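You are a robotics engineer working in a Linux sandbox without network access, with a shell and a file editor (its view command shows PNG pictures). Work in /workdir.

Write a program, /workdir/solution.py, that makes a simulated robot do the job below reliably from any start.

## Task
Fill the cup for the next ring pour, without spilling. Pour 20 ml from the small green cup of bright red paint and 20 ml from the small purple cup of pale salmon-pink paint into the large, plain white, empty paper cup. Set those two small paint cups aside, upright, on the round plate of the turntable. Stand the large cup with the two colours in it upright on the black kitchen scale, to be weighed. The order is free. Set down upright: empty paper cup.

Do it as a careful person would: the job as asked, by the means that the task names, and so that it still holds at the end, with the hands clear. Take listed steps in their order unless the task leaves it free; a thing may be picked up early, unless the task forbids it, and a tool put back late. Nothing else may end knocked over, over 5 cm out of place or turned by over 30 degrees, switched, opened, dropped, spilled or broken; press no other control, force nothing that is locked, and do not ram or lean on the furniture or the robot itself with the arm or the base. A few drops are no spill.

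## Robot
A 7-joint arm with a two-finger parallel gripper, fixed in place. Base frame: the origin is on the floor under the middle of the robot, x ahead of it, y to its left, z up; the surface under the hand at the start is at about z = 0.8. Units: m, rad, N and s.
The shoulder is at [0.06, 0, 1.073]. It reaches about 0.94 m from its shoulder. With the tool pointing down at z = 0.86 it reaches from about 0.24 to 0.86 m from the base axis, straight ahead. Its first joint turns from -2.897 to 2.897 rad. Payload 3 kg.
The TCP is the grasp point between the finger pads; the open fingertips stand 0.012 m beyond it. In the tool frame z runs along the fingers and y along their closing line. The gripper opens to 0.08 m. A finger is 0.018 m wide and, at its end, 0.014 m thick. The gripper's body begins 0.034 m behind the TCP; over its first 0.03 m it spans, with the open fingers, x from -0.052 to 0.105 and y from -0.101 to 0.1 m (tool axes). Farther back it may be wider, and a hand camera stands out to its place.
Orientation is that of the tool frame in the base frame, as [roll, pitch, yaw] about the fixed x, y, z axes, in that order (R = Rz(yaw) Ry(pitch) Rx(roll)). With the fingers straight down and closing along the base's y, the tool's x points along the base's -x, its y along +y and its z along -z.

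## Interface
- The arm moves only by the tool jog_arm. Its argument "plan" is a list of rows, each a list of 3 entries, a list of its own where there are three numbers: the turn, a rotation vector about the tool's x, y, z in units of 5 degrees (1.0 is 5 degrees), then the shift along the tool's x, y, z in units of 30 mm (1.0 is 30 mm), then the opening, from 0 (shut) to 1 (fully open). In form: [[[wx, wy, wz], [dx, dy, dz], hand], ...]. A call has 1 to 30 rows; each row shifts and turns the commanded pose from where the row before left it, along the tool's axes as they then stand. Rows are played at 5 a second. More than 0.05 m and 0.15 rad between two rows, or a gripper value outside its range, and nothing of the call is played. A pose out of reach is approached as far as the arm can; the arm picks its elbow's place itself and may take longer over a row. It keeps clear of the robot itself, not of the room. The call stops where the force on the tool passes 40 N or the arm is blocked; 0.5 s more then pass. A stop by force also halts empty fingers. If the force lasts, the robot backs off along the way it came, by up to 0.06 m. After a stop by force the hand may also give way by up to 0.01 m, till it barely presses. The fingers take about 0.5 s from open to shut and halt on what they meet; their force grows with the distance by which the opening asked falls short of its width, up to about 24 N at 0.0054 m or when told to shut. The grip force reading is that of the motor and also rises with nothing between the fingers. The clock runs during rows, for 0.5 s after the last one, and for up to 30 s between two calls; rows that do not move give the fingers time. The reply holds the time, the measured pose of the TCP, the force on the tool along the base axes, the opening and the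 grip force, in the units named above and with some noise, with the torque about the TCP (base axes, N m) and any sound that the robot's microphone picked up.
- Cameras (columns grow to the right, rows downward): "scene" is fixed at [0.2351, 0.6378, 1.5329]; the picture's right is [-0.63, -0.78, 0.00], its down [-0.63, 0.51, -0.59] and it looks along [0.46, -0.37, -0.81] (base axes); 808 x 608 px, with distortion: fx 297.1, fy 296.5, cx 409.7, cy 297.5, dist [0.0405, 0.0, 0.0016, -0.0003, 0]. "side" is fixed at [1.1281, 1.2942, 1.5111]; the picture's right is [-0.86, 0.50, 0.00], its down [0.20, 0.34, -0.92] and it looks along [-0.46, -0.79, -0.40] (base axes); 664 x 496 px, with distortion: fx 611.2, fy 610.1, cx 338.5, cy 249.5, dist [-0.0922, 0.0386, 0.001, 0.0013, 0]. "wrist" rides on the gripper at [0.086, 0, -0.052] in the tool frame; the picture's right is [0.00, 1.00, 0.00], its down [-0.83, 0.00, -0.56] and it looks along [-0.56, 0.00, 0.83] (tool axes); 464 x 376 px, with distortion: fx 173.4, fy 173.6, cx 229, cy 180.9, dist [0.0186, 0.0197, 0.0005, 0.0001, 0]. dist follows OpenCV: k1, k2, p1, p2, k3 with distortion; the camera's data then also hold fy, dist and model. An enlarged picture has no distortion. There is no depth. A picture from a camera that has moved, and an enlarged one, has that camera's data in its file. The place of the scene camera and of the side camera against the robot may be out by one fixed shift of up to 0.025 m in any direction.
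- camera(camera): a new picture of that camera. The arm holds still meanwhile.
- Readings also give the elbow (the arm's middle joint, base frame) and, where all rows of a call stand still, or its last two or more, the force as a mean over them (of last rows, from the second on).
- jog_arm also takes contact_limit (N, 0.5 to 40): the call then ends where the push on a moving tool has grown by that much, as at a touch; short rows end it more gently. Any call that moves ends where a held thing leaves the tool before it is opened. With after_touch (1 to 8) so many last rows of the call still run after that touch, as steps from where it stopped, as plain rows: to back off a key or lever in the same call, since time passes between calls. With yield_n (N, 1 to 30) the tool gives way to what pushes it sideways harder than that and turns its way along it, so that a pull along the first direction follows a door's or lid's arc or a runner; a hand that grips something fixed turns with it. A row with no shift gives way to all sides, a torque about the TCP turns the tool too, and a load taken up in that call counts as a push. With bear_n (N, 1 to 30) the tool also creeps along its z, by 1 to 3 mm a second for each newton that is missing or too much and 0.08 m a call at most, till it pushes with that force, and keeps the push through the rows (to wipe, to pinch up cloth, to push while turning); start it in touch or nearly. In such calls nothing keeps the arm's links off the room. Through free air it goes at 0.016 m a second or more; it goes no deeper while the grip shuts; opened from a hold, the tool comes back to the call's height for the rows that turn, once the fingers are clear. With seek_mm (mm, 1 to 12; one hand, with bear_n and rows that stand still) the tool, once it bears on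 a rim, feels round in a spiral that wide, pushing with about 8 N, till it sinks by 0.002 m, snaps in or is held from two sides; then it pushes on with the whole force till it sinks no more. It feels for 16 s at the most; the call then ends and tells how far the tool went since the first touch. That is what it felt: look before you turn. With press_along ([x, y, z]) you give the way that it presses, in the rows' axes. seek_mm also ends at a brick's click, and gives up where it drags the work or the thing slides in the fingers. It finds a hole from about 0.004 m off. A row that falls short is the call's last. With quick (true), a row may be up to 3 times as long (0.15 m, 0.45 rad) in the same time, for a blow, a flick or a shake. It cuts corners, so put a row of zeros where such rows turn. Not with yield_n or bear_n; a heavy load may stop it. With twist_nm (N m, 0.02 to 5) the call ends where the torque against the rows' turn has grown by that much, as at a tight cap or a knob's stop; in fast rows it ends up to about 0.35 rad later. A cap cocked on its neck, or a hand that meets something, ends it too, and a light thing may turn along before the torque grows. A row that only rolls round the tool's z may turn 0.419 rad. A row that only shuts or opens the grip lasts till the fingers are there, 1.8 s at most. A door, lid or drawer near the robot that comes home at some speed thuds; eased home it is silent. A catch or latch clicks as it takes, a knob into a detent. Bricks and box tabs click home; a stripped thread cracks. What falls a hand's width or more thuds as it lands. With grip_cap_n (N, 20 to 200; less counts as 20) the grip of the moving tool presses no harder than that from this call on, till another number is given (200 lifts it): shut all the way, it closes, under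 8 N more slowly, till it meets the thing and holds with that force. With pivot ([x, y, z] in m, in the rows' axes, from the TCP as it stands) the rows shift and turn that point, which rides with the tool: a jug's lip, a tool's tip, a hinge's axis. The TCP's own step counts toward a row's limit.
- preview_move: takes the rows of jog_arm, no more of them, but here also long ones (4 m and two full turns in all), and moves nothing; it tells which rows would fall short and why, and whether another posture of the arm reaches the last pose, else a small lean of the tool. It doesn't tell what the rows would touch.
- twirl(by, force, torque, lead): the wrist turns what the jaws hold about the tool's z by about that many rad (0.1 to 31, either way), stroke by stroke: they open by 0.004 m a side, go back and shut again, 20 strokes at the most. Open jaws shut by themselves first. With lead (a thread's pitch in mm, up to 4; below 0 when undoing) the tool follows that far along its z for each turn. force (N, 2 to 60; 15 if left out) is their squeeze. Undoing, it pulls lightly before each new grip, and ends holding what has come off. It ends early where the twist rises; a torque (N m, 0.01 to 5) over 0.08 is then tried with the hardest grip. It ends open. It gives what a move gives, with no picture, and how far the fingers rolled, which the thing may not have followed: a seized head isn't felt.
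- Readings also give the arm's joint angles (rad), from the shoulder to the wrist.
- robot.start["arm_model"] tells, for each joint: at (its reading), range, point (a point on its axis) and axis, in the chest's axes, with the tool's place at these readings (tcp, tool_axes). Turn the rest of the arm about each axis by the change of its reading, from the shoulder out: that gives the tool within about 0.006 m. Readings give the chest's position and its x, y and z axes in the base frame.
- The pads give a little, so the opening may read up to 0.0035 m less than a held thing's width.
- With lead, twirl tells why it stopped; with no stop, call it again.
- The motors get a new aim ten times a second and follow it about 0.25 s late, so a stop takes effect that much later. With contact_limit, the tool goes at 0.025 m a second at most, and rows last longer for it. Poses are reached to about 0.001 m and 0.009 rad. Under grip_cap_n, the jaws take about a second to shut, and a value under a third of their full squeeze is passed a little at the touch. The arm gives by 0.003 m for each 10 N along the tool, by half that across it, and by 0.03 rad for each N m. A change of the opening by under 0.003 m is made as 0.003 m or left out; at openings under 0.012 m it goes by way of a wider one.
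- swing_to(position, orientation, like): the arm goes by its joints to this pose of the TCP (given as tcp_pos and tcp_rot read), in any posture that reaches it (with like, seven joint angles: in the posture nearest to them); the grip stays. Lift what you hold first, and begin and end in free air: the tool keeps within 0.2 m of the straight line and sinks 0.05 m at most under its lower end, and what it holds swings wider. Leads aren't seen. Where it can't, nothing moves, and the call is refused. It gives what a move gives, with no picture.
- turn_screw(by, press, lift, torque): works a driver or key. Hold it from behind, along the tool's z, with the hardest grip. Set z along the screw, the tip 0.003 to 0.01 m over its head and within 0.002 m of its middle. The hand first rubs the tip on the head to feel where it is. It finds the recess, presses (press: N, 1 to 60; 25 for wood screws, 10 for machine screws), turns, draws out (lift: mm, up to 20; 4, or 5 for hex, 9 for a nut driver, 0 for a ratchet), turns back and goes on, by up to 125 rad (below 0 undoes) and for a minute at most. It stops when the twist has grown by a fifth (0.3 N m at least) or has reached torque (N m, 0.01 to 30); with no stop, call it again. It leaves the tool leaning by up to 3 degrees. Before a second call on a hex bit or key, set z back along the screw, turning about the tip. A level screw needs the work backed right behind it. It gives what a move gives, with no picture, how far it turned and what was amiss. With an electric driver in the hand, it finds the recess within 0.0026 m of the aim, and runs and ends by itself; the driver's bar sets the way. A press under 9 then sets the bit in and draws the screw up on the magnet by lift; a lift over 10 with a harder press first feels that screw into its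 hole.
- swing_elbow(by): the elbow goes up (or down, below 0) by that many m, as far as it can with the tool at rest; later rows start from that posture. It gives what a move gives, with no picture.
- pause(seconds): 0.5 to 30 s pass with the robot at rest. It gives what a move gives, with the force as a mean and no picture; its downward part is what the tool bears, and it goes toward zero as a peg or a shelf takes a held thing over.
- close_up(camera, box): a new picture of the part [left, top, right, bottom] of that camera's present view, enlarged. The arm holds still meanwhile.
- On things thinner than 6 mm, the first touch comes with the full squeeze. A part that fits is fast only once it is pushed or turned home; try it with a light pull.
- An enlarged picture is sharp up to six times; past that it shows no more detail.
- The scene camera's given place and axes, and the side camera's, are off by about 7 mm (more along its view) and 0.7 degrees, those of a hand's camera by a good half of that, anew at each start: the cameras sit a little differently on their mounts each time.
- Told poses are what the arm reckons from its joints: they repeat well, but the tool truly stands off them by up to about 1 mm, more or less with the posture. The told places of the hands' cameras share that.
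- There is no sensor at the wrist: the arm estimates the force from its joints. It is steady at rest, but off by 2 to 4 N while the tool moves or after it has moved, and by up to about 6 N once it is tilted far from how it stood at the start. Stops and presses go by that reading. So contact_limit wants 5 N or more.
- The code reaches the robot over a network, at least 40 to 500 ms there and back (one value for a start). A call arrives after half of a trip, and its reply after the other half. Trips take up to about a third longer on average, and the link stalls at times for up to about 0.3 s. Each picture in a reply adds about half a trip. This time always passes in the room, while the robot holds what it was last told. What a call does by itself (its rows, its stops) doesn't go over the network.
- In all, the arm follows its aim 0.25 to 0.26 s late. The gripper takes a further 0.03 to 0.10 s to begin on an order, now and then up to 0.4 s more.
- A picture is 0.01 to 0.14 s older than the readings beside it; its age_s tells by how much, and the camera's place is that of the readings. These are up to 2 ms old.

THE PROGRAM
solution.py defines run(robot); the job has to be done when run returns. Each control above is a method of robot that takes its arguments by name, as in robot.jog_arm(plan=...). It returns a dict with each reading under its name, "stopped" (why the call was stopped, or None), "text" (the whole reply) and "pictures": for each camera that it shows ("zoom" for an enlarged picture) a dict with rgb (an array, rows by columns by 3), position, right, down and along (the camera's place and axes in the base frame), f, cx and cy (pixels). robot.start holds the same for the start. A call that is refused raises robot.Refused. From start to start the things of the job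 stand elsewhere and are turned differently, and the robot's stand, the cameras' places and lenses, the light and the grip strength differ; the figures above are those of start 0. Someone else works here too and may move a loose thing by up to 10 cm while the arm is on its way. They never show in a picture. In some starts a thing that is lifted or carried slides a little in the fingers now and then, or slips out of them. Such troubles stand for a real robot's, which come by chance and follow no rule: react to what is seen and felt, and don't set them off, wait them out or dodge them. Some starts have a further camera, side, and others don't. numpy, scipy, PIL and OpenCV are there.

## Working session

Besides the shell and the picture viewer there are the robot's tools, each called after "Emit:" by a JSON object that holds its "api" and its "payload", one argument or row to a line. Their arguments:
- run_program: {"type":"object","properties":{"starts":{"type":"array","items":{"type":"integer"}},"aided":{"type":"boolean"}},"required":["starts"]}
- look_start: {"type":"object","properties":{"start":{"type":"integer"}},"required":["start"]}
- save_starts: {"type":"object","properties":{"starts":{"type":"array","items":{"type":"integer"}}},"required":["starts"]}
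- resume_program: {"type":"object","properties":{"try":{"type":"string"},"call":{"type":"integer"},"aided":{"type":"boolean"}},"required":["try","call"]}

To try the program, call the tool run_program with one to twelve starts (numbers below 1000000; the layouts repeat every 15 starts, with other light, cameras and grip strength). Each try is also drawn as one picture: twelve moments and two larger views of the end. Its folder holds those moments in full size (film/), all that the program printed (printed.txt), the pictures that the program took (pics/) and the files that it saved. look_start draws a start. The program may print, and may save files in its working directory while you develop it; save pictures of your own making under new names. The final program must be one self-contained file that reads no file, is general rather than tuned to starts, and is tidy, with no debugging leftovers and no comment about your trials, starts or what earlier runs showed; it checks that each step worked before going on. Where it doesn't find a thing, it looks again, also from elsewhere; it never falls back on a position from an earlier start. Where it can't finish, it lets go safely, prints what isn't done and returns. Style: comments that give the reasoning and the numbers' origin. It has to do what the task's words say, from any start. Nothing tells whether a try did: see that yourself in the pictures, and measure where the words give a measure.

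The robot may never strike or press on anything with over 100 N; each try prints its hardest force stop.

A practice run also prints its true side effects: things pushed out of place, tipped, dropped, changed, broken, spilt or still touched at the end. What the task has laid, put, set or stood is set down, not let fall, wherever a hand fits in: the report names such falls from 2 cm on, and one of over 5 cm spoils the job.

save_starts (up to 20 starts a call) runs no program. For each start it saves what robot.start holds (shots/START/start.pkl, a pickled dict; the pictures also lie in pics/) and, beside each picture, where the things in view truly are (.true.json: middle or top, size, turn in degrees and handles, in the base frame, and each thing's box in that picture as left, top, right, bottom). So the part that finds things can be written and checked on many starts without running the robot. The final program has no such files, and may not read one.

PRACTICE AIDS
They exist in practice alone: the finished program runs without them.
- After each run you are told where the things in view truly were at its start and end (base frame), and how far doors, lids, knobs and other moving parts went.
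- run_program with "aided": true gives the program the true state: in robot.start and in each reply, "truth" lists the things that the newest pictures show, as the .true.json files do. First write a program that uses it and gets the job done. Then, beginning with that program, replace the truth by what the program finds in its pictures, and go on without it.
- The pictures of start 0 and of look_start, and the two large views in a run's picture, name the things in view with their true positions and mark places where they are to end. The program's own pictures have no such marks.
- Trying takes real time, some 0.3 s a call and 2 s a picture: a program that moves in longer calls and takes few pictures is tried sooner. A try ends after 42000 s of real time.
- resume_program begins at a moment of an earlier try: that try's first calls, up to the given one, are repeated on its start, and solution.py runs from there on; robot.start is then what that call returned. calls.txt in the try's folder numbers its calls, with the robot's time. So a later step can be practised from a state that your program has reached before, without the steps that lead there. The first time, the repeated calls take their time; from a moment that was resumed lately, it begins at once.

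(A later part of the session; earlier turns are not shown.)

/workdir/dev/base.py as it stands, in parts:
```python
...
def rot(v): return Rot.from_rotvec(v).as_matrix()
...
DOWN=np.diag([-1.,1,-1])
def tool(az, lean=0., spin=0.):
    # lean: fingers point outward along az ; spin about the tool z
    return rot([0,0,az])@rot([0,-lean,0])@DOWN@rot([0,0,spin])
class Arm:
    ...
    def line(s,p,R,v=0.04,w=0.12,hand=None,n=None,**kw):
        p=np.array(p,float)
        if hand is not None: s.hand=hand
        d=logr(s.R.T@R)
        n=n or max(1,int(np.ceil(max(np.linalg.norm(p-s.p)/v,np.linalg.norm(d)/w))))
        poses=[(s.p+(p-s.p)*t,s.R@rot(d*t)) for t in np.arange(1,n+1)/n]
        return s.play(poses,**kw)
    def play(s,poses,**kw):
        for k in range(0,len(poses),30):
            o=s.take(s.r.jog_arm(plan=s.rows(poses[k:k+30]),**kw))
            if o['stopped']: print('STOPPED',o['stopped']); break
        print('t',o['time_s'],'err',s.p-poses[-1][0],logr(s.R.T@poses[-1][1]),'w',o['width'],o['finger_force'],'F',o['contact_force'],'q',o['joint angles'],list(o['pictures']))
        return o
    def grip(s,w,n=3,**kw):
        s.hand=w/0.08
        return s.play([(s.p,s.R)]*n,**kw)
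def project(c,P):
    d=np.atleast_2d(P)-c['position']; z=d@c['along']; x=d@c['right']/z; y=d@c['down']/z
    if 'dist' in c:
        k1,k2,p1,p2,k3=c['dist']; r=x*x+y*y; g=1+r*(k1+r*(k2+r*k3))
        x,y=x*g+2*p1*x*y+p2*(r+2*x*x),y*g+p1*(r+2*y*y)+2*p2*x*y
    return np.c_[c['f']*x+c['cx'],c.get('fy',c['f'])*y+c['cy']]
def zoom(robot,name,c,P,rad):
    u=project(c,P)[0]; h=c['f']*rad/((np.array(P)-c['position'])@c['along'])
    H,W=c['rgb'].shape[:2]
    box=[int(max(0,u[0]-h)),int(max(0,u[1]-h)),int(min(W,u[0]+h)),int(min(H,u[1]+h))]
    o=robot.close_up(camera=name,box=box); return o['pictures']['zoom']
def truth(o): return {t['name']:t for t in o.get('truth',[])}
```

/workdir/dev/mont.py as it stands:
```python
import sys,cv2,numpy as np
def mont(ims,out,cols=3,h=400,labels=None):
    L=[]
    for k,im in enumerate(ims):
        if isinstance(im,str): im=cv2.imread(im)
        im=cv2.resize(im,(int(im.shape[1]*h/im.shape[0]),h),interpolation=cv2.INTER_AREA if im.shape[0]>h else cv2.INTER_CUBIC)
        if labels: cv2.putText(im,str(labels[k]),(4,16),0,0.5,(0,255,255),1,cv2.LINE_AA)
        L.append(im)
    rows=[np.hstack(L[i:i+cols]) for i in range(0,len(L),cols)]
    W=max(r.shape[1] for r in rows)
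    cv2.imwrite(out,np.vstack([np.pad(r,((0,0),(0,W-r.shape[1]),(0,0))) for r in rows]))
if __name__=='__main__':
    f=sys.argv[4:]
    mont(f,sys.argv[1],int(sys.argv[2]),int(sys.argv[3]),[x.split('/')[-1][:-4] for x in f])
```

```bash
cd /workdir; P=runs/003_start0/pics; python3 dev/mont.py v/a.png 3 330 $P/*zoom.png; head -7 runs/003_start0/printed.txt | cut -c1-200; tail -3 runs/003_start0/calls.txt
```

```text
t 2.6 err [0.0003 0.0002 0.0008] [-0.0016 -0.002  -0.0016] w 0.0315 0.0 F [0.8, -0.8, 1.0] q [0.115, 0.344, 0.229, 1.799, -0.091, 1.009, 0.38] []
t 4.3 err [-0.0008  0.0004 -0.0002] [-0.0016  0.0052  0.0009] w 0.0315 0.0 F [2.0, -0.6, 0.0] q [0.255, 0.344, 0.216, 2.014, -0.265, 0.869, 0.639] []
t 6.0 err [ 0.0001 -0.0001  0.    ] [ 0.0054 -0.0028  0.002 ] w 0.0315 0.0 F [1.2, 0.9, 1.5] q [0.253, 0.426, 0.195, 2.032, -0.291, 0.773, 0.649] []
t 8.8 err [-0.0001  0.     -0.0001] [-0.001 -0.    -0.   ] w 0.0046 24.1 F [1.0, 0.7, 1.6] q [0.253, 0.426, 0.195, 2.032, -0.291, 0.773, 0.649] []
    empty pouring cup ([0.595, 0.2, 0.842], 88.0, 0, [0.083, 0.081, 0.084])
t 11.0 err [ 0.0005 -0.0002 -0.0001] [ 0.0054 -0.0028  0.002 ] w 0.0046 24.1 F [2.2, -0.6, 0.1] q [0.236, 0.26, 0.225, 1.988, -0.215, 0.974, 0.579] []
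    empty pouring cup ([0.596, 0.201, 0.942], 88.0, 0, [0.083, 0.081, 0.084])
27 36.2 s camera
28 36.4 s close_up
29 36.6 s close_up
```

View /workdir/v/a.png

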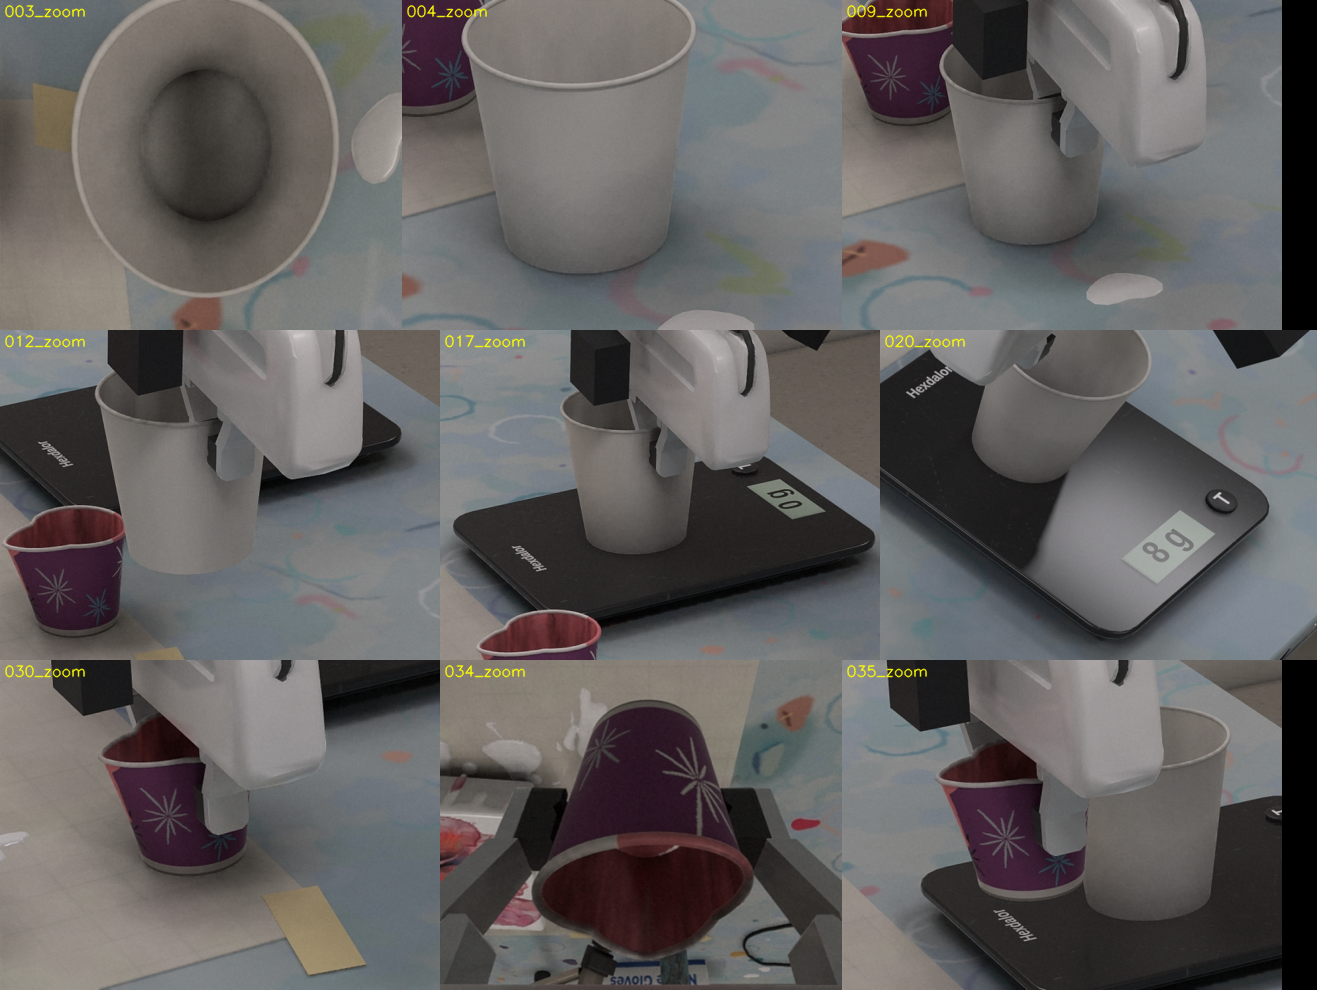

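```bash
cd /workdir; cat >> dev/base.py <<'EOF'
def seer(robot,cams):
    def see(cam,P,rad,names=()):
        if cam=='wrist' or cam not in cams: cams[cam]=robot.camera(camera=cam)['pictures'][cam]
        c=cams[cam]
        u=project(c,P)[0]; h=c['f']*rad/((np.array(P)-c['position'])@c['along'])
        H,W=c['rgb'].shape[:2]
        o=robot.close_up(camera=cam,box=[int(max(0,u[0]-h)),int(max(0,u[1]-h)),int(min(W,u[0]+h)),int(min(H,u[1]+h))])
        for n in names:
            t=truth(o).get(n); print('   ',n,t)
        return o
    return see
EOF
cat dev/base.py - > solution.py <<'EOF'
def run(robot):
    a=Arm(robot); a.hand=0.043/0.08; see=seer(robot,{})
    pan=np.array([0.468,-0.1,0.818])
    a.line(a.p+[0,0,0.02],DOWN)
    R0=tool(np.pi/2); u=np.array([0,1.,0]); lip=np.array([-0.032,0,-0.016])
    def pose(al):
        R=rot(np.cross([0,0,1.],u)*al)@R0
        L=pan+[0,0.008,0.084+0.01+0.056*np.cos(al)]
        return L-R@lip,R
    a.line(*pose(0),v=0.015,w=0.08)
    al=0
    for d in [20,30,36,40,44,48,52,56,60]:
        n=int(np.ceil((d-al)/2))
        a.play([pose(np.radians(x)) for x in np.linspace(al,d,n+1)[1:]]); al=d
        o=robot.pause(seconds=1.5)
        print(d,o['time_s'])
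        see('scene',pan+[-0.1,0,0],0.04)
        see('side',pan+[0,0,0.09],0.08,['salmon paint cup'])
    robot.camera(camera='wrist')
    robot.camera(camera='side')
EOF
```

```text
(no output)
```

Emit:
{"api": "resume_program", "payload": {
  "try": "runs/003_start0",
  "call": 29,
  "aided": true
}}

```text
start 0: the program ran to its end; ended at 77 s after 42 calls; force stops 0; side effects: cup salmon tipped; cup salmon is still touched; picture: runs/004_start0/film.png
truly, at the start (base frame, m): red paint cup middle [0.911, 0.15, 0.827], turned -90.0 degrees; empty pouring cup middle [0.595, 0.201, 0.842], turned 87.0 degrees; turntable plate top [0.45, 0.53, 0.87], turned -90.0 degrees; salmon paint cup middle [0.603, 0.068, 0.827], turned -59.0 degrees; kitchen scale pan top [0.468, -0.1, 0.818], turned -90.0 degrees; kitchen scale middle [0.45, -0.1, 0.809], turned -90.0 degrees; kitchen scale tare button middle [0.364, -0.155, 0.819], slid to -0.0 (shut 0.0, open 0.002); navy paint cup middle [0.732, 0.063, 0.827], turned -90.0 degrees
truly, at the end (base frame, m): red paint cup middle [0.911, 0.15, 0.827], turned -90.0 degrees; empty pouring cup middle [0.468, -0.1, 0.86], turned 87.0 degrees; turntable plate top [0.45, 0.53, 0.87], turned -90.0 degrees; salmon paint cup middle [0.465, -0.13, 0.951], turned 18.0 degrees; kitchen scale pan top [0.468, -0.1, 0.818], turned -90.0 degrees; kitchen scale middle [0.45, -0.1, 0.809], turned -90.0 degrees; kitchen scale tare button middle [0.364, -0.155, 0.819], slid to -0.0 (shut 0.0, open 0.002); airbrush middle [0.66, -0.291, 0.806], turned 82.0 degrees; airbrush trigger middle [0.693, -0.284, 0.807], slid to -0.0 (shut 0.0, open 0.004); navy paint cup middle [0.732, 0.063, 0.827], turned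 -90.0 degrees; rose paint cup middle [0.811, 0.076, 0.827], turned -90.0 degrees; wet painting middle [0.868, -0.179, 0.826], turned -96.0 degrees
truly, parts that move: kitchen scale tare button slides from 0 (shut) to 2 (open) mm: -0 at the start, -0 to -0 on the way, -0 at the end; torch gas knob turns from 0 (shut) to 120 (open) degrees: 0 at the start, 0 to 0 on the way, 0 at the end; turntable turns from 0 (shut) to 360 (open) degrees: -0 at the start, -0 to -0 on the way, -0 at the end; torch ignition button slides from 0 (shut) to 5 (open) mm: -0 at the start, -0 to -0 on the way, -0 at the end; second leg lock turns from 0 (shut) to 70 (open) degrees: -0 at the start, -0 to -0 on the way, -0 at the end; airbrush trigger slides from 0 (shut) to 4 (open) mm: -0 at the start, -0 to -0 on the way, -0 at the end
.77, -1.152] []
30 51.3
    salmon paint cup {'name': 'salmon paint cup', 'centre': [0.464, -0.13, 0.952], 'size': [0.05, 0.058, 0.054], 'yaw': 29.0, 'tilt': 30, 'foot_top_z': [0.91, 0.994]}
t 52.9 err [ 0.0004 -0.0002  0.0002] [ 0.0015  0.0013 -0.0026] w 0.0471 15.1 F [0.9, -1.8, -0.1] q [-0.188, -0.176, 0.061, 2.621, -0.887, 0.833, -1.035] []
36 55.0
    salmon paint cup {'name': 'salmon paint cup', 'centre': [0.465, -0.131, 0.953], 'size': [0.05, 0.058, 0.054], 'yaw': 27.0, 'tilt': 36, 'foot_top_z': [0.909, 0.997]}
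t 56.4 err [-0.0001 -0.     -0.0006] [-0.0009 -0.0019  0.0029] w 0.0471 14.6 F [2.1, -2.1, 0.0] q [-0.185, -0.164, 0.089, 2.618, -0.96, 0.878, -0.96] []
40 58.5
    salmon paint cup {'name': 'salmon paint cup', 'centre': [0.465, -0.131, 0.953], 'size': [0.05, 0.058, 0.054], 'yaw': 26.0, 'tilt': 40, 'foot_top_z': [0.908, 0.998]}
t 60.0 err [ 0.0004  0.0005 -0.    ] [-0.0015  0.0059 -0.0002] w 0.0471 14.4 F [2.5, -1.5, 0.4] q [-0.18, -0.15, 0.112, 2.613, -1.014, 0.923, -0.897] []
44 62.1
    salmon paint cup {'name': 'salmon paint cup', 'centre': [0.465, -0.131, 0.953], 'size': [0.05, 0.058, 0.054], 'yaw': 25.0, 'tilt': 43, 'foot_top_z': [0.907, 0.999]}
t 63.6 err [-0.0006 -0.0006  0.0003] [ 0.0003 -0.0052  0.0012] w 0.0471 14.8 F [1.3, -0.8, -0.7] q [-0.173, -0.129, 0.138, 2.608, -1.075, 0.988, -0.829] []
48 65.7
    salmon paint cup {'name': 'salmon paint cup', 'centre': [0.464, -0.132, 0.954], 'size': [0.05, 0.058, 0.054], 'yaw': 23.0, 'tilt': 48, 'foot_top_z': [0.907, 1.0]}
t 67.1 err [0.0004 0.0001 0.0003] [-0.001   0.0006  0.0011] w 0.0471 14.4 F [2.3, -2.8, 1.4] q [-0.162, -0.105, 0.161, 2.599, -1.121, 1.042, -0.773] []
52 69.3
    salmon paint cup {'name': 'salmon paint cup', 'centre': [0.465, -0.131, 0.953], 'size': [0.05, 0.058, 0.054], 'yaw': 21.0, 'tilt': 52, 'foot_top_z': [0.907, 1.0]}
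t 70.7 err [-0.0001  0.0004  0.0003] [ 0.0029  0.0004 -0.0057] w 0.047 14.4 F [1.3, -2.7, -0.2] q [-0.15, -0.077, 0.182, 2.588, -1.159, 1.11, -0.712] []
56 72.8
    salmon paint cup {'name': 'salmon paint cup', 'centre': [0.465, -0.13, 0.952], 'size': [0.05, 0.058, 0.054], 'yaw': 19.0, 'tilt': 56, 'foot_top_z': [0.906, 0.999]}
t 74.2 err [-0.0001 -0.0007 -0.0005] [ 0.0003  0.0032 -0.0011] w 0.047 14.6 F [2.3, -1.1, 0.6] q [-0.14, -0.047, 0.199, 2.583, -1.201, 1.168, -0.665] []
60 76.3
    salmon paint cup {'name': 'salmon paint cup', 'centre': [0.465, -0.13, 0.951], 'size': [0.05, 0.058, 0.054], 'yaw': 18.0, 'tilt': 60, 'foot_top_z': [0.905, 0.998]}
```

```bash
cd /workdir; P=runs/004_start0/pics; ls $P | grep png | tr '\n' ' '; python3 dev/mont.py v/a.png 6 210 $(ls $P/*zoom.png | tail -18) $(ls $P/*wrist.png | tail -1) $(ls $P/*side.png | tail -1)
```

```text
036_zoom.png 042_scene.png 043_zoom.png 044_side.png 045_zoom.png 048_zoom.png 049_zoom.png 053_zoom.png 054_zoom.png 058_zoom.png 059_zoom.png 062_zoom.png 063_zoom.png 067_zoom.png 068_zoom.png 072_zoom.png 073_zoom.png 076_zoom.png 077_zoom.png 081_zoom.png 082_zoom.png 083_wrist.png 084_side.png 
```

View /workdir/v/a.png

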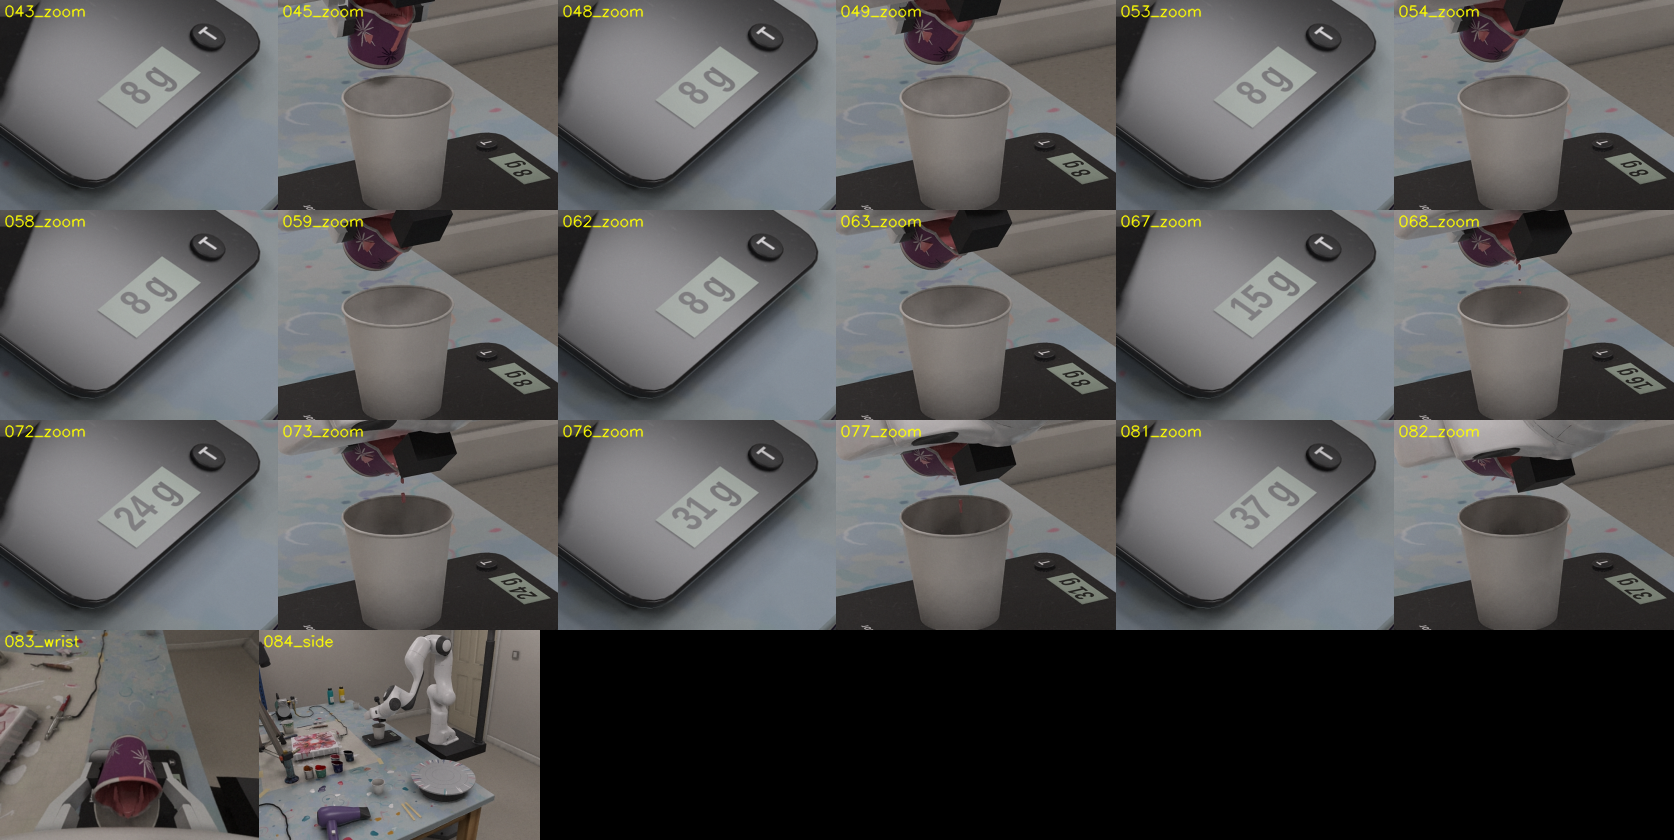

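```bash
cd /workdir; cat dev/base.py - > solution.py <<'EOF'
def run(robot):
    a=Arm(robot); a.hand=0.043/0.08; see=seer(robot,{})
    pan=np.array([0.468,-0.1,0.818])
    R0=tool(np.pi/2); u=np.array([0,1.,0]); lip=np.array([-0.032,0,-0.016])
    def pose(al):
        R=rot(np.cross([0,0,1.],u)*al)@R0
        L=pan+[0,0.008,0.084+0.01+max(0.028,0.056*np.cos(al))]
        return L-R@lip,R
    al=60
    for k in range(3):
        robot.pause(seconds=2.0); see('scene',pan+[-0.1,0,0],0.04)
    for d in [65,70,75,80,90]:
        n=int(np.ceil((d-al)/2))
        a.play([pose(np.radians(x)) for x in np.linspace(al,d,n+1)[1:]]); al=d
        o=robot.pause(seconds=6)
        see('scene',pan+[-0.1,0,0],0.04)
    a.play([pose(np.radians(x)) for x in np.linspace(al,0,25)[1:]])
    a.line([0.603,0.068,0.99],DOWN,v=0.02,w=0.1)
    a.line([0.600,0.068,0.85],DOWN,v=0.02)
    a.line([0.600,0.068,0.8385],DOWN,v=0.004)
    a.grip(0.07,n=4)
    a.line([0.600,0.068,0.98],DOWN,hand=1)
    # views of the large cup and its paint
    for off,R in [([0.086,0,0.13],DOWN),([0.05,0,0.13],DOWN),([0.02,0,0.13],DOWN),([0.086,0.04,0.13],DOWN),([0.06,0.0,0.22],DOWN)]:
        a.line(pan+off,R)
        see('wrist',pan+[0,0,0.05],0.075)
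    for off in ([0.086,0,0.06],[0.04,0,0.06],[0.086,0.04,0.06]):
        a.line(np.array([0.603,0.068,0.92])+off,DOWN)
        see('wrist',[0.603,0.07,0.84],0.045)
    see('side',pan+[0,0,0.04],0.05)
    see('side',[0.603,0.07,0.83],0.04)
EOF
```

```text
(no output)
```

Emit:
{"api": "resume_program", "payload": {
  "try": "runs/004_start0",
  "call": 71,
  "aided": true
}}

```text
start 0: the program ran to its end; ended at 155 s after 55 calls; force stops 0; side effects: none; picture: runs/005_start0/film.png
truly, at the start (base frame, m): red paint cup middle [0.911, 0.15, 0.827], turned -90.0 degrees; empty pouring cup middle [0.595, 0.201, 0.842], turned 87.0 degrees; turntable plate top [0.45, 0.53, 0.87], turned -90.0 degrees; salmon paint cup middle [0.603, 0.068, 0.827], turned -59.0 degrees; kitchen scale pan top [0.468, -0.1, 0.818], turned -90.0 degrees; kitchen scale middle [0.45, -0.1, 0.809], turned -90.0 degrees; kitchen scale tare button middle [0.364, -0.155, 0.819], slid to -0.0 (shut 0.0, open 0.002); navy paint cup middle [0.732, 0.063, 0.827], turned -90.0 degrees
truly, at the end (base frame, m): red paint cup middle [0.911, 0.15, 0.827], turned -90.0 degrees; empty pouring cup middle [0.468, -0.1, 0.86], turned 87.0 degrees; turntable plate top [0.45, 0.53, 0.87], turned -90.0 degrees; salmon paint cup middle [0.603, 0.07, 0.827], turned -58.0 degrees; kitchen scale pan top [0.468, -0.1, 0.818], turned -90.0 degrees; navy paint cup middle [0.732, 0.063, 0.827], turned -90.0 degrees; rose paint cup middle [0.811, 0.076, 0.827], turned -90.0 degrees; magenta paint cup middle [0.824, 0.144, 0.827], turned -90.0 degrees; gold paint cup middle [0.967, 0.126, 0.827], turned -90.0 degrees; small empty cup middle [0.72, 0.41, 0.827], turned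 -90.0 degrees; kitchen scale middle [0.45, -0.1, 0.809], turned -90.0 degrees; torch gas knob middle [1.053, 0.108, 0.956], turned to 0.0 degrees (shut 0.0, open 120.0); wet painting middle [0.868, -0.179, 0.826], turned -96.0 degrees; butane torch middle [1.032, 0.1, 0.875], turned -160.0 degrees; second leg lock middle [1.043, 0.013, 0.875], turned to -0.0 degrees (shut 0.0, open 70.0); torch ignition button middle [1.077, 0.117, 0.933], slid to -0.0 (shut 0.0, open 0.005)
truly, parts that move: kitchen scale tare button slides from 0 (shut) to 2 (open) mm: -0 at the start, -0 to -0 on the way, -0 at the end; second leg lock turns from 0 (shut) to 70 (open) degrees: -0 at the start, -0 to -0 on the way, -0 at the end; airbrush trigger slides from 0 (shut) to 4 (open) mm: -0 at the start, -0 to -0 on the way, -0 at the end; torch gas knob turns from 0 (shut) to 120 (open) degrees: 0 at the start, 0 to 0 on the way, 0 at the end; torch ignition button slides from 0 (shut) to 5 (open) mm: -0 at the start, -0 to -0 on the way, -0 at the end
47 14.5 F [1.8, -2.0, 0.6] q [-0.077, 0.068, 0.255, 2.539, -1.288, 1.45, -0.529] []
t 111.0 err [ 0.0003 -0.0003 -0.0004] [-0.0021 -0.0057  0.001 ] w 0.047 14.8 F [2.2, -2.7, 0.1] q [-0.054, 0.12, 0.264, 2.525, -1.325, 1.546, -0.483] []
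t 119.3 err [-0.0001  0.0001  0.    ] [-0.0022 -0.0001 -0.0002] w 0.047 14.0 F [-0.3, -3.4, -0.4] q [-0.007, 0.218, 0.271, 2.491, -1.361, 1.728, -0.419] []
t 131.6 err [ 0.0001 -0.0003  0.0004] [-0.0016  0.007  -0.0002] w 0.047 14.3 F [0.2, 0.5, 0.6] q [-0.075, -0.176, -0.227, 2.609, -0.051, 0.707, -1.831] []
t 135.4 err [ 0.0002 -0.0001 -0.0016] [-0.0036 -0.002   0.0016] w 0.047 13.9 F [-0.5, 0.4, -0.3] q [0.079, 0.098, 0.047, 2.173, -0.01, 0.874, 0.131] []
t 137.4 err [-0.0001 -0.0008  0.0002] [ 0.0016  0.002  -0.0036] w 0.047 13.9 F [0.7, 0.6, 1.0] q [0.038, 0.349, 0.082, 2.244, -0.052, 0.548, 0.162] []
t 138.6 err [ 0.0009 -0.0001 -0.0001] [ 0.0016  0.     -0.0036] w 0.047 14.4 F [2.0, -0.3, 1.8] q [0.042, 0.379, 0.08, 2.239, -0.058, 0.525, 0.168] []
t 140.2 err [-0.0001  0.      0.0001] [-0.     -0.      0.0082] w 0.07 0.1 F [1.3, 0.0, 1.1] q [0.04, 0.379, 0.08, 2.239, -0.058, 0.525, 0.159] []
t 141.6 err [-0.0002  0.0013 -0.0005] [-0.0056 -0.     -0.0036] w 0.08 0.0 F [0.5, 0.3, 0.7] q [0.033, 0.101, 0.098, 2.194, -0.019, 0.848, 0.145] []
t 143.3 err [-0.0001 -0.0015  0.0001] [ 0.0016 -0.      0.0016] w 0.08 0.1 F [0.9, 0.0, 0.6] q [-0.145, 0.049, -0.058, 2.358, 0.007, 0.737, -0.209] []
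t 144.4 err [-0.0003  0.0011 -0.0003] [0.0006 0.002  0.0016] w 0.08 0.1 F [2.5, 0.2, -0.1] q [-0.148, -0.047, -0.065, 2.48, -0.005, 0.707, -0.209] []
t 145.6 err [ 0.0004 -0.0002  0.    ] [ 0.0006 -0.      0.0006] w 0.08 0.1 F [0.4, 0.3, -0.3] q [-0.157, -0.126, -0.073, 2.571, -0.014, 0.695, -0.22] []
t 146.9 err [ 0.0001  0.     -0.0004] [-0.0026 -0.005  -0.0006] w 0.08 0.1 F [2.2, 0.4, 0.8] q [-0.103, 0.033, -0.016, 2.377, -0.003, 0.735, -0.119] []
t 148.5 err [-0.0005  0.0001  0.0005] [-0.0004  0.005  -0.0046] w 0.08 0.0 F [1.1, 0.1, 1.2] q [-0.147, -0.171, -0.063, 2.354, -0.01, 0.955, -0.197] []
t 150.8 err [-0.0003  0.0009 -0.0008] [ 0.0006 -0.003  -0.0004] w 0.08 0.1 F [1.8, 0.4, 1.1] q [0.035, 0.347, 0.082, 1.843, -0.035, 0.956, 0.131] []
t 152.3 err [-0.0003 -0.0013  0.0004] [ 0.0036  0.     -0.0006] w 0.08 0.2 F [1.6, 0.7, 0.1] q [0.03, 0.215, 0.087, 2.037, -0.021, 0.892, 0.127] []
t 153.7 err [0.0003 0.0003 0.0008] [ 0.0016 -0.004  -0.0004] w 0.08 0.1 F [1.2, -0.1, 0.7] q [0.077, 0.363, 0.103, 1.817, -0.042, 0.967, 0.197] []
```

```bash
cd /workdir; P=runs/005_start0/pics; Z=($(ls $P/*zoom.png | tail -18)); python3 dev/mont.py v/a.png 8 130 ${Z[@]:0:8};  python3 dev/mont.py v/b.png 4 330 ${Z[@]:8:10} runs/004_start0/pics/083_wrist.png; python3 dev/mont.py v/c.png 1 1 v/a.png; python3 -c "
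import cv2,numpy as np
a=cv2.imread('v/a.png');b=cv2.imread('v/b.png');W=max(a.shape[1],b.shape[1])
cv2.imwrite('v/a.png',np.vstack([np.pad(r,((0,0),(0,W-r.shape[1]),(0,0))) for r in (a,b)]))"
```

```text
(no output)
```

View /workdir/v/a.png

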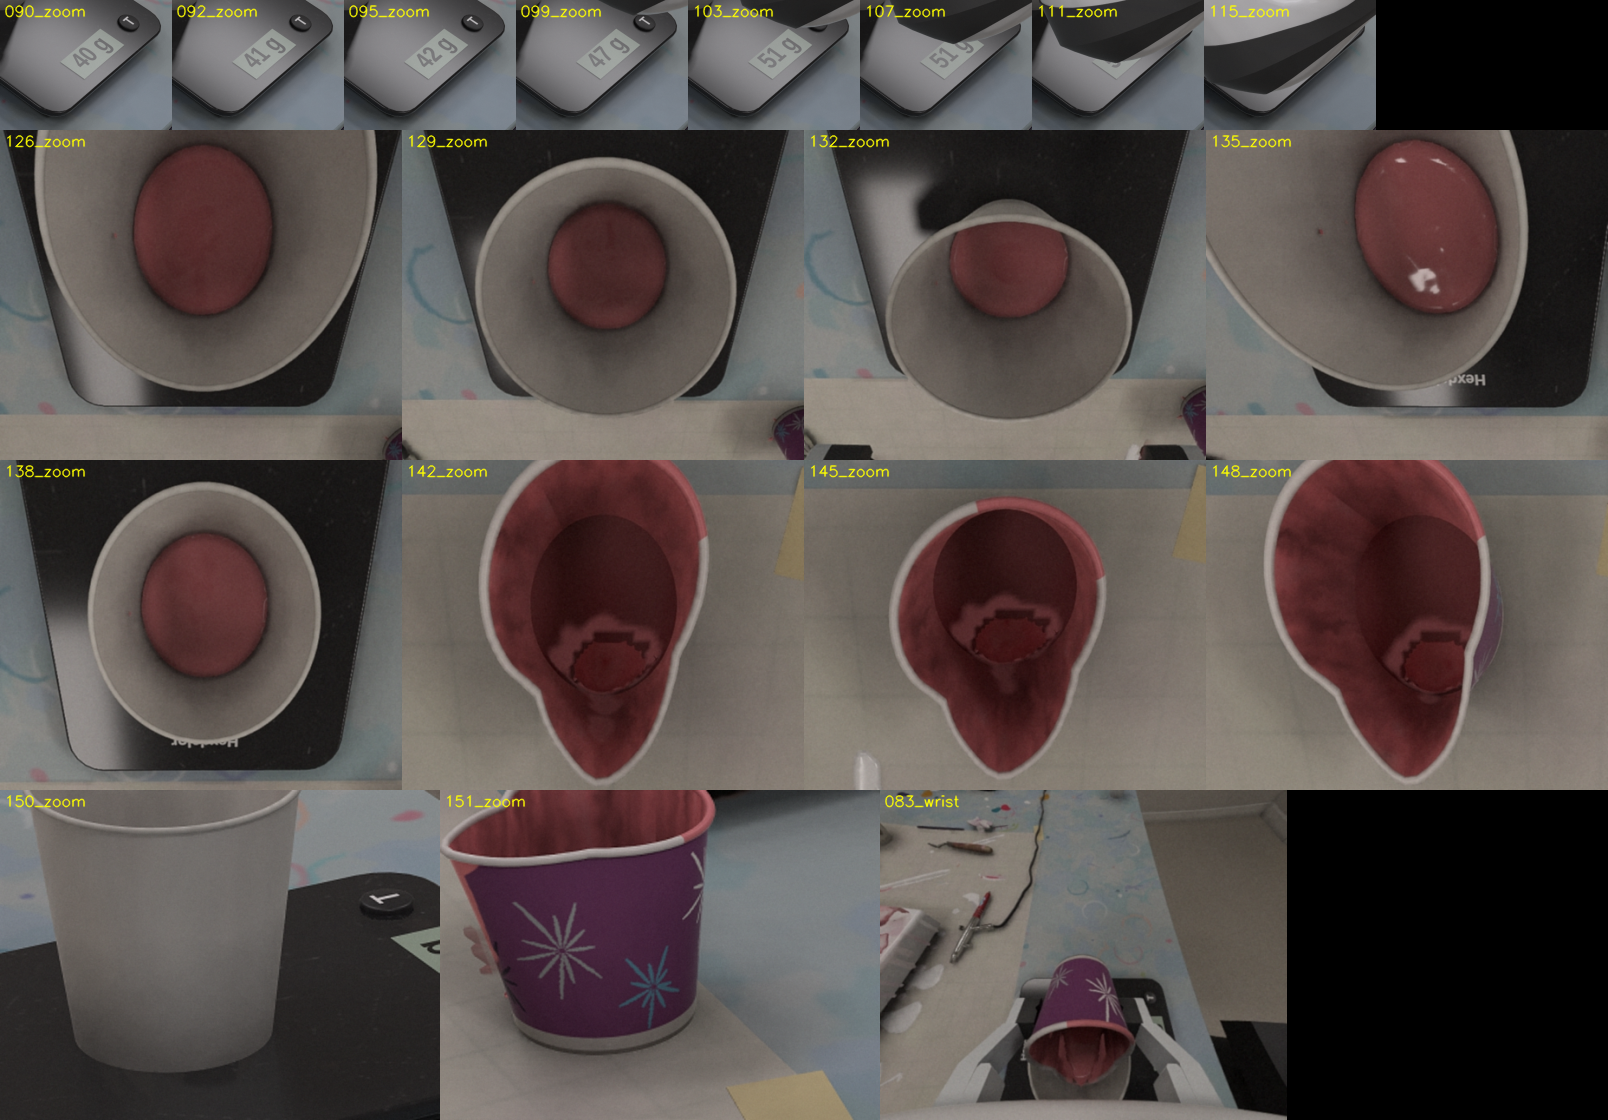

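```bash
cd /workdir; cat dev/base.py - > solution.py <<'EOF'
def run(robot):
    a=Arm(robot); a.hand=1; see=seer(robot,{})
    pan=np.array([0.468,-0.1,0.818])
    for off,R in [([0.086,0,0.13],DOWN),([0.05,0,0.13],DOWN),([0.02,0,0.13],DOWN),([0.086,0.04,0.13],DOWN),([0.06,0.0,0.22],DOWN)]:
        a.line(pan+off,R)
        see('wrist',pan+[0,0,0.05],0.075)
    for off in ([0.086,0,0.06],[0.04,0,0.06],[0.086,0.04,0.06]):
        a.line(np.array([0.603,0.068,0.92])+off,DOWN)
        see('wrist',[0.603,0.07,0.84],0.045)
    # the hand itself
    a.line([0.6,0.25,1.05],DOWN)
    sc=robot.camera(camera='side')['pictures']['side']
    d=a.p+[0,0,0.05]-sc['position']; d/=np.linalg.norm(d)
    r=np.cross(d,[0,0,1.]); r/=np.linalg.norm(r); z=np.cross(d,r)
    R=np.c_[np.cross(-d,z),-d,z]
    a.line(a.p,R); see('side',a.p-R[:,2]*0.07,0.13); print(a.p,a.R.tolist())
    R=R@rot([0,0,-np.pi/2])
    a.line(a.p,R); see('side',a.p-R[:,2]*0.07,0.13); print(a.p,a.R.tolist())
EOF
cat runs/003_start0/calls.txt | sed -n 14,18p
```

```text
14 18.3 s close_up
15 20.2 s jog_arm
16 21.6 s jog_arm
17 21.8 s close_up
18 23.6 s jog_arm
```

Emit:
{"api": "resume_program", "payload": {
  "try": "runs/003_start0",
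  "call": 17
}}

```text
start 0: the program ran to its end; ended at 43 s after 31 calls; force stops 0; side effects: none; picture: runs/006_start0/film.png
truly, at the start (base frame, m): red paint cup middle [0.911, 0.15, 0.827], turned -90.0 degrees; empty pouring cup middle [0.595, 0.201, 0.842], turned 87.0 degrees; turntable plate top [0.45, 0.53, 0.87], turned -90.0 degrees; salmon paint cup middle [0.603, 0.068, 0.827], turned -59.0 degrees; kitchen scale pan top [0.468, -0.1, 0.818], turned -90.0 degrees; kitchen scale middle [0.45, -0.1, 0.809], turned -90.0 degrees; kitchen scale tare button middle [0.364, -0.155, 0.819], slid to -0.0 (shut 0.0, open 0.002); navy paint cup middle [0.732, 0.063, 0.827], turned -90.0 degrees
truly, at the end (base frame, m): red paint cup middle [0.911, 0.15, 0.827], turned -90.0 degrees; empty pouring cup middle [0.468, -0.1, 0.86], turned 87.0 degrees; turntable plate top [0.45, 0.53, 0.87], turned -90.0 degrees; salmon paint cup middle [0.603, 0.068, 0.827], turned -59.0 degrees; kitchen scale pan top [0.468, -0.1, 0.818], turned -90.0 degrees; small empty cup middle [0.72, 0.41, 0.827], turned -90.0 degrees; navy paint cup middle [0.732, 0.063, 0.827], turned -90.0 degrees; magenta paint cup middle [0.824, 0.144, 0.827], turned -90.0 degrees; rose paint cup middle [0.811, 0.076, 0.827], turned -90.0 degrees; turntable middle [0.45, 0.53, 0.866], turned to -0.0 degrees (shut 0.0, open 360.0); turntable base middle [0.45, 0.53, 0.826], turned -90.0 degrees; stir stick middle [0.652, 0.593, 0.801], turned -88.0 degrees; stir stick middle [0.676, 0.593, 0.801], turned -94.0 degrees; kitchen scale middle [0.45, -0.1, 0.809], turned -90.0 degrees; gold paint cup middle [0.967, 0.126, 0.827], turned -90.0 degrees
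truly, parts that move: kitchen scale tare button slides from 0 (shut) to 2 (open) mm: -0 at the start, -0 to -0 on the way, -0 at the end; torch gas knob turns from 0 (shut) to 120 (open) degrees: 0 at the start, 0 to 0 on the way, 0 at the end; turntable turns from 0 (shut) to 360 (open) degrees: -0 at the start, -0 to -0 on the way, -0 at the end; torch ignition button slides from 0 (shut) to 5 (open) mm: -0 at the start, -0 to -0 on the way, -0 at the end; airbrush trigger slides from 0 (shut) to 4 (open) mm: -0 at the start, -0 to -0 on the way, -0 at the end; second leg lock turns from 0 (shut) to 70 (open) degrees: -0 at the start, -0 to -0 on the way, -0 at the end
t 23.1 err [ 0.0007  0.0002 -0.0008] [ 0.0004 -0.009   0.0016] w 0.08 0.1 F [1.3, -0.5, -0.1] q [-0.063, 0.054, -0.136, 2.353, 0.007, 0.744, -0.206] []
t 24.2 err [-0.0012 -0.0001  0.0003] [-0.0016  0.01   -0.0004] w 0.08 0.0 F [1.4, -0.6, -0.9] q [-0.072, -0.054, -0.145, 2.489, -0.012, 0.696, -0.206] []
t 25.5 err [ 0.0004 -0.0005 -0.0005] [ 0.0036 -0.      0.0016] w 0.08 0.1 F [0.1, 0.5, -0.6] q [-0.082, -0.124, -0.152, 2.571, -0.024, 0.696, -0.215] []
t 27.1 err [-0.0001  0.0008 -0.0006] [-0.0036 -0.005   0.0004] w 0.08 0.1 F [0.2, 0.0, 1.0] q [-0.026, 0.033, -0.093, 2.379, 0.0, 0.735, -0.119] []
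t 28.6 err [ 0.0003 -0.0006  0.0008] [-0.0016  0.001  -0.0004] w 0.08 0.0 F [0.0, -0.5, -0.7] q [-0.072, -0.169, -0.136, 2.349, -0.03, 0.958, -0.188] []
t 31.0 err [0.0006 0.0006 0.0002] [-0.0036 -0.003  -0.0016] w 0.08 0.2 F [0.8, -0.5, 0.6] q [0.098, 0.346, 0.012, 1.841, -0.009, 0.956, 0.115] []
t 32.5 err [-0.0004 -0.0008 -0.0003] [ 0.0046  0.007  -0.0016] w 0.08 0.0 F [2.5, -0.3, 0.6] q [0.098, 0.211, 0.017, 2.044, 0.002, 0.878, 0.113] []
t 33.8 err [0.0001 0.0003 0.    ] [-0.0016 -0.002  -0.0016] w 0.08 0.1 F [1.3, -0.3, -0.1] q [0.14, 0.361, 0.033, 1.82, -0.017, 0.963, 0.185] []
t 36.6 err [ 0.0004 -0.001  -0.0005] [-0.0006 -0.     -0.0016] w 0.08 0.2 F [0.9, 0.4, 1.0] q [0.304, 0.161, 0.136, 1.922, -0.026, 1.061, 0.452] []
t 38.4 err [ 0.0001 -0.0005  0.0005] [ 0.0005 -0.0057  0.0011] w 0.08 0.0 F [1.3, 1.1, 1.1] q [0.264, 0.052, 0.129, 2.138, 0.332, 0.723, 0.632] []
[0.6005 0.2485 1.05  ] [[-0.8939929798350423, 0.42410402650929474, 0.14461094946187428], [0.4480530685242475, 0.8425012051421179, 0.2990654896842577], [0.004999979166692703, 0.3321558279372534, -0.9432112733505946]]
t 43.1 err [-0.0011  0.0011 -0.0004] [-0.0031  0.003   0.0013] w 0.08 0.1 F [0.6, 0.1, 1.0] q [0.222, 0.049, 0.175, 2.147, 0.325, 0.709, -0.93] []
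[0.5994 0.2496 1.0496] [[-0.423616548528582, -0.8927353322731578, 0.15353386051248144], [-0.8418466659736278, 0.4505687106078663, 0.29712291734272556], [-0.33442967990568484, -0.0033857838530239603, -0.9424146251336946]]
```

```bash
cd /workdir; P=runs/006_start0/pics; Z=($(ls $P/*zoom.png | tail -10)); echo ${Z[@]}; python3 dev/mont.py v/a.png 2 640 ${Z[@]:8:2}
cat > dev/geo.py <<'EOF'
import numpy as np, cv2, json, glob
from scipy.optimize import least_squares
np.set_printoptions(precision=4, suppress=True, linewidth=160)
def load(f):
    c=json.load(open(f[:-4]+'.json')); c={k:(np.array(v) if isinstance(v,list) else v) for k,v in c.items()}
    c['rgb']=np.ascontiguousarray(cv2.imread(f)[:,:,::-1]); return c
def project(c,P):
    d=np.asarray(P)-c['position']; z=d@c['along']; x=d@c['right']/z; y=d@c['down']/z
    if 'dist' in c:
        k1,k2,p1,p2,k3=c['dist']; r=x*x+y*y; g=1+r*(k1+r*(k2+r*k3))
        x,y=x*g+2*p1*x*y+p2*(r+2*x*x),y*g+p1*(r+2*y*y)+2*p2*x*y
    return np.stack([c['f']*x+c['cx'],c.get('fy',c['f'])*y+c['cy']],-1)
def back(c,uv,z):
    d=c['along']+np.outer((uv[:,0]-c['cx'])/c['f'],c['right'])+np.outer((uv[:,1]-c['cy'])/c['f'],c['down'])
    return c['position']+d*((z-c['position'][2])/d[:,2])[:,None]
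def sample(img,uv):
    return cv2.remap(img,uv[...,0].astype('f4'),uv[...,1].astype('f4'),cv2.INTER_LINEAR,borderValue=(np.nan,)*3)
def polar(c,img,cen,z,rs,n=180):
    a=np.arange(n)*2*np.pi/n
    P=np.stack([cen[0]+np.outer(np.cos(a),rs),cen[1]+np.outer(np.sin(a),rs),np.full((n,len(rs)),z)],-1)
    uv=project(c,P); return sample(img,uv),uv
def fit(cs,pts,x0):
    def f(x): return np.concatenate([np.linalg.norm(back(c,u,x[2])[:,:2]-x[:2],axis=1)-x[3] for c,u in zip(cs,pts)])
    r=least_squares(f,x0,loss='cauchy',f_scale=0.0003); return r.x,np.median(np.abs(r.fun))
def circle(cs,x,feat,w=0.004):
    x=np.array(x)
    for it in range(4):
        pts=[]
        for c in cs:
            rs=x[3]+np.linspace(-w,w,81); im=cv2.GaussianBlur(c['rgb'].astype('f4'),(0,0),1)
            S,uv=polar(c,im,x,x[2],rs); s=feat(S); ok=np.isfinite(s).all(1); k=np.nanargmax(np.nan_to_num(s,nan=-1e9),1)
            pts.append(uv[np.arange(len(k)),k][ok])
        x,e=fit(cs,pts,x); w=max(0.0015,w*0.7)
    return x,e
EOF
python3 - <<'EOF'
import sys; sys.path.insert(0,'dev')
from geo import *
E=[load(f) for f in sorted(glob.glob('runs/006_start0/pics/*zoom.png'))[-10:-5]]
F=[load(f) for f in sorted(glob.glob('runs/005_start0/pics/*zoom.png'))[-10:-5]]
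lum=lambda S:S.mean(2)
ridge=lambda S:lum(S)-0.5*(np.roll(lum(S),15,1)+np.roll(lum(S),-15,1))
for V in (E,F): print('rim',circle(V,[0.468,-0.1,0.901,0.04],ridge,0.006))
print('paint edge',circle(F,[0.468,-0.1,0.836,0.029],lambda S:-np.gradient((S[...,0]-S[...,1])/(S[...,0]+S[...,1]),axis=1)))
print('paint dark',circle(F,[0.468,-0.1,0.836,0.029],lambda S:-ridge(S)))
print('floor',circle(E,[0.468,-0.1,0.822,0.028],lambda S:-ridge(S)))
from mont import mont
mont([c['rgb'][...,::-1] for c in E[1:3]+F[1:2]],'v/b.png',3,380)
EOF
```

```text
runs/006_start0/pics/025_zoom.png runs/006_start0/pics/028_zoom.png runs/006_start0/pics/031_zoom.png runs/006_start0/pics/034_zoom.png runs/006_start0/pics/038_zoom.png runs/006_start0/pics/041_zoom.png runs/006_start0/pics/044_zoom.png runs/006_start0/pics/048_zoom.png runs/006_start0/pics/053_zoom.png runs/006_start0/pics/056_zoom.png
rim (array([ 0.466 , -0.0988,  0.9081,  0.0412]), np.float64(0.0004265344375430566))
rim (array([ 0.4655, -0.099 ,  0.9095,  0.0406]), np.float64(0.0005015467896121034))
paint edge (array([ 0.4667, -0.0991,  0.8355,  0.0316]), np.float64(0.0002290798667624397))
paint dark (array([ 0.467 , -0.099 ,  0.838 ,  0.0312]), np.float64(0.0004310558397331108))
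floor (array([ 0.4661, -0.0989,  0.8255,  0.0296]), np.float64(2.0684355939973656e-05))
```

View /workdir/v/a.png

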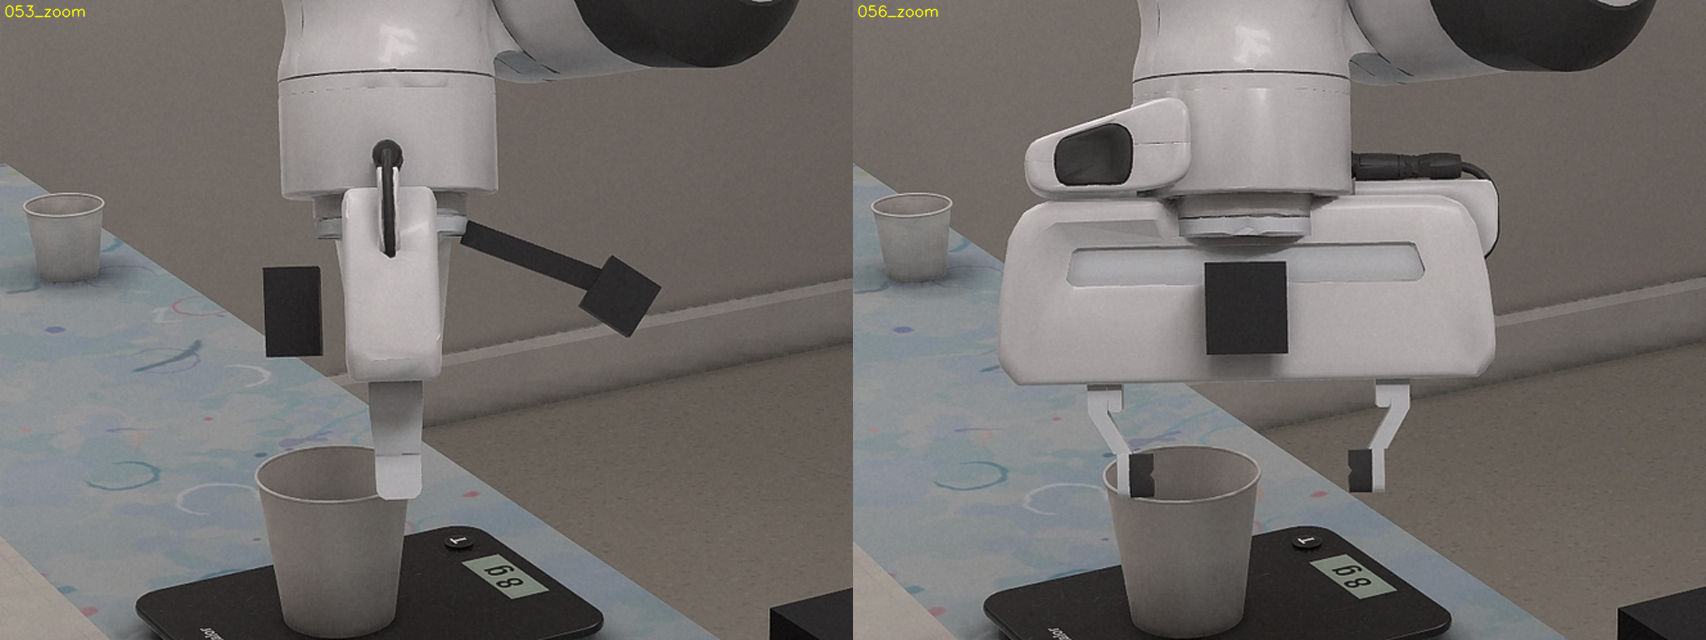

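```bash
cd /workdir; python3 - <<'EOF'
import sys; sys.path.insert(0,'dev')
from geo import *
from mont import mont
E=[load(f) for f in sorted(glob.glob('runs/006_start0/pics/*zoom.png'))[-10:-5]]
F=[load(f) for f in sorted(glob.glob('runs/005_start0/pics/*zoom.png'))[-10:-5]]
ims=[]
for V,z in ((E,0.8255),(F,0.8385)):
    for c in V:
        S,uv=polar(c,c['rgb'].astype('f4'),[0.4661,-0.0989],z,np.linspace(0.025,0.036,221),360)
        im=np.clip(np.nan_to_num(S)*2,0,255).astype('u1')[...,::-1].copy()
        for r in range(0,221,20): im[:6,r]=(0,255,0)
        ims.append(im)
mont(ims,'v/a.png',5,360)
EOF
```

```text
(no output)
```

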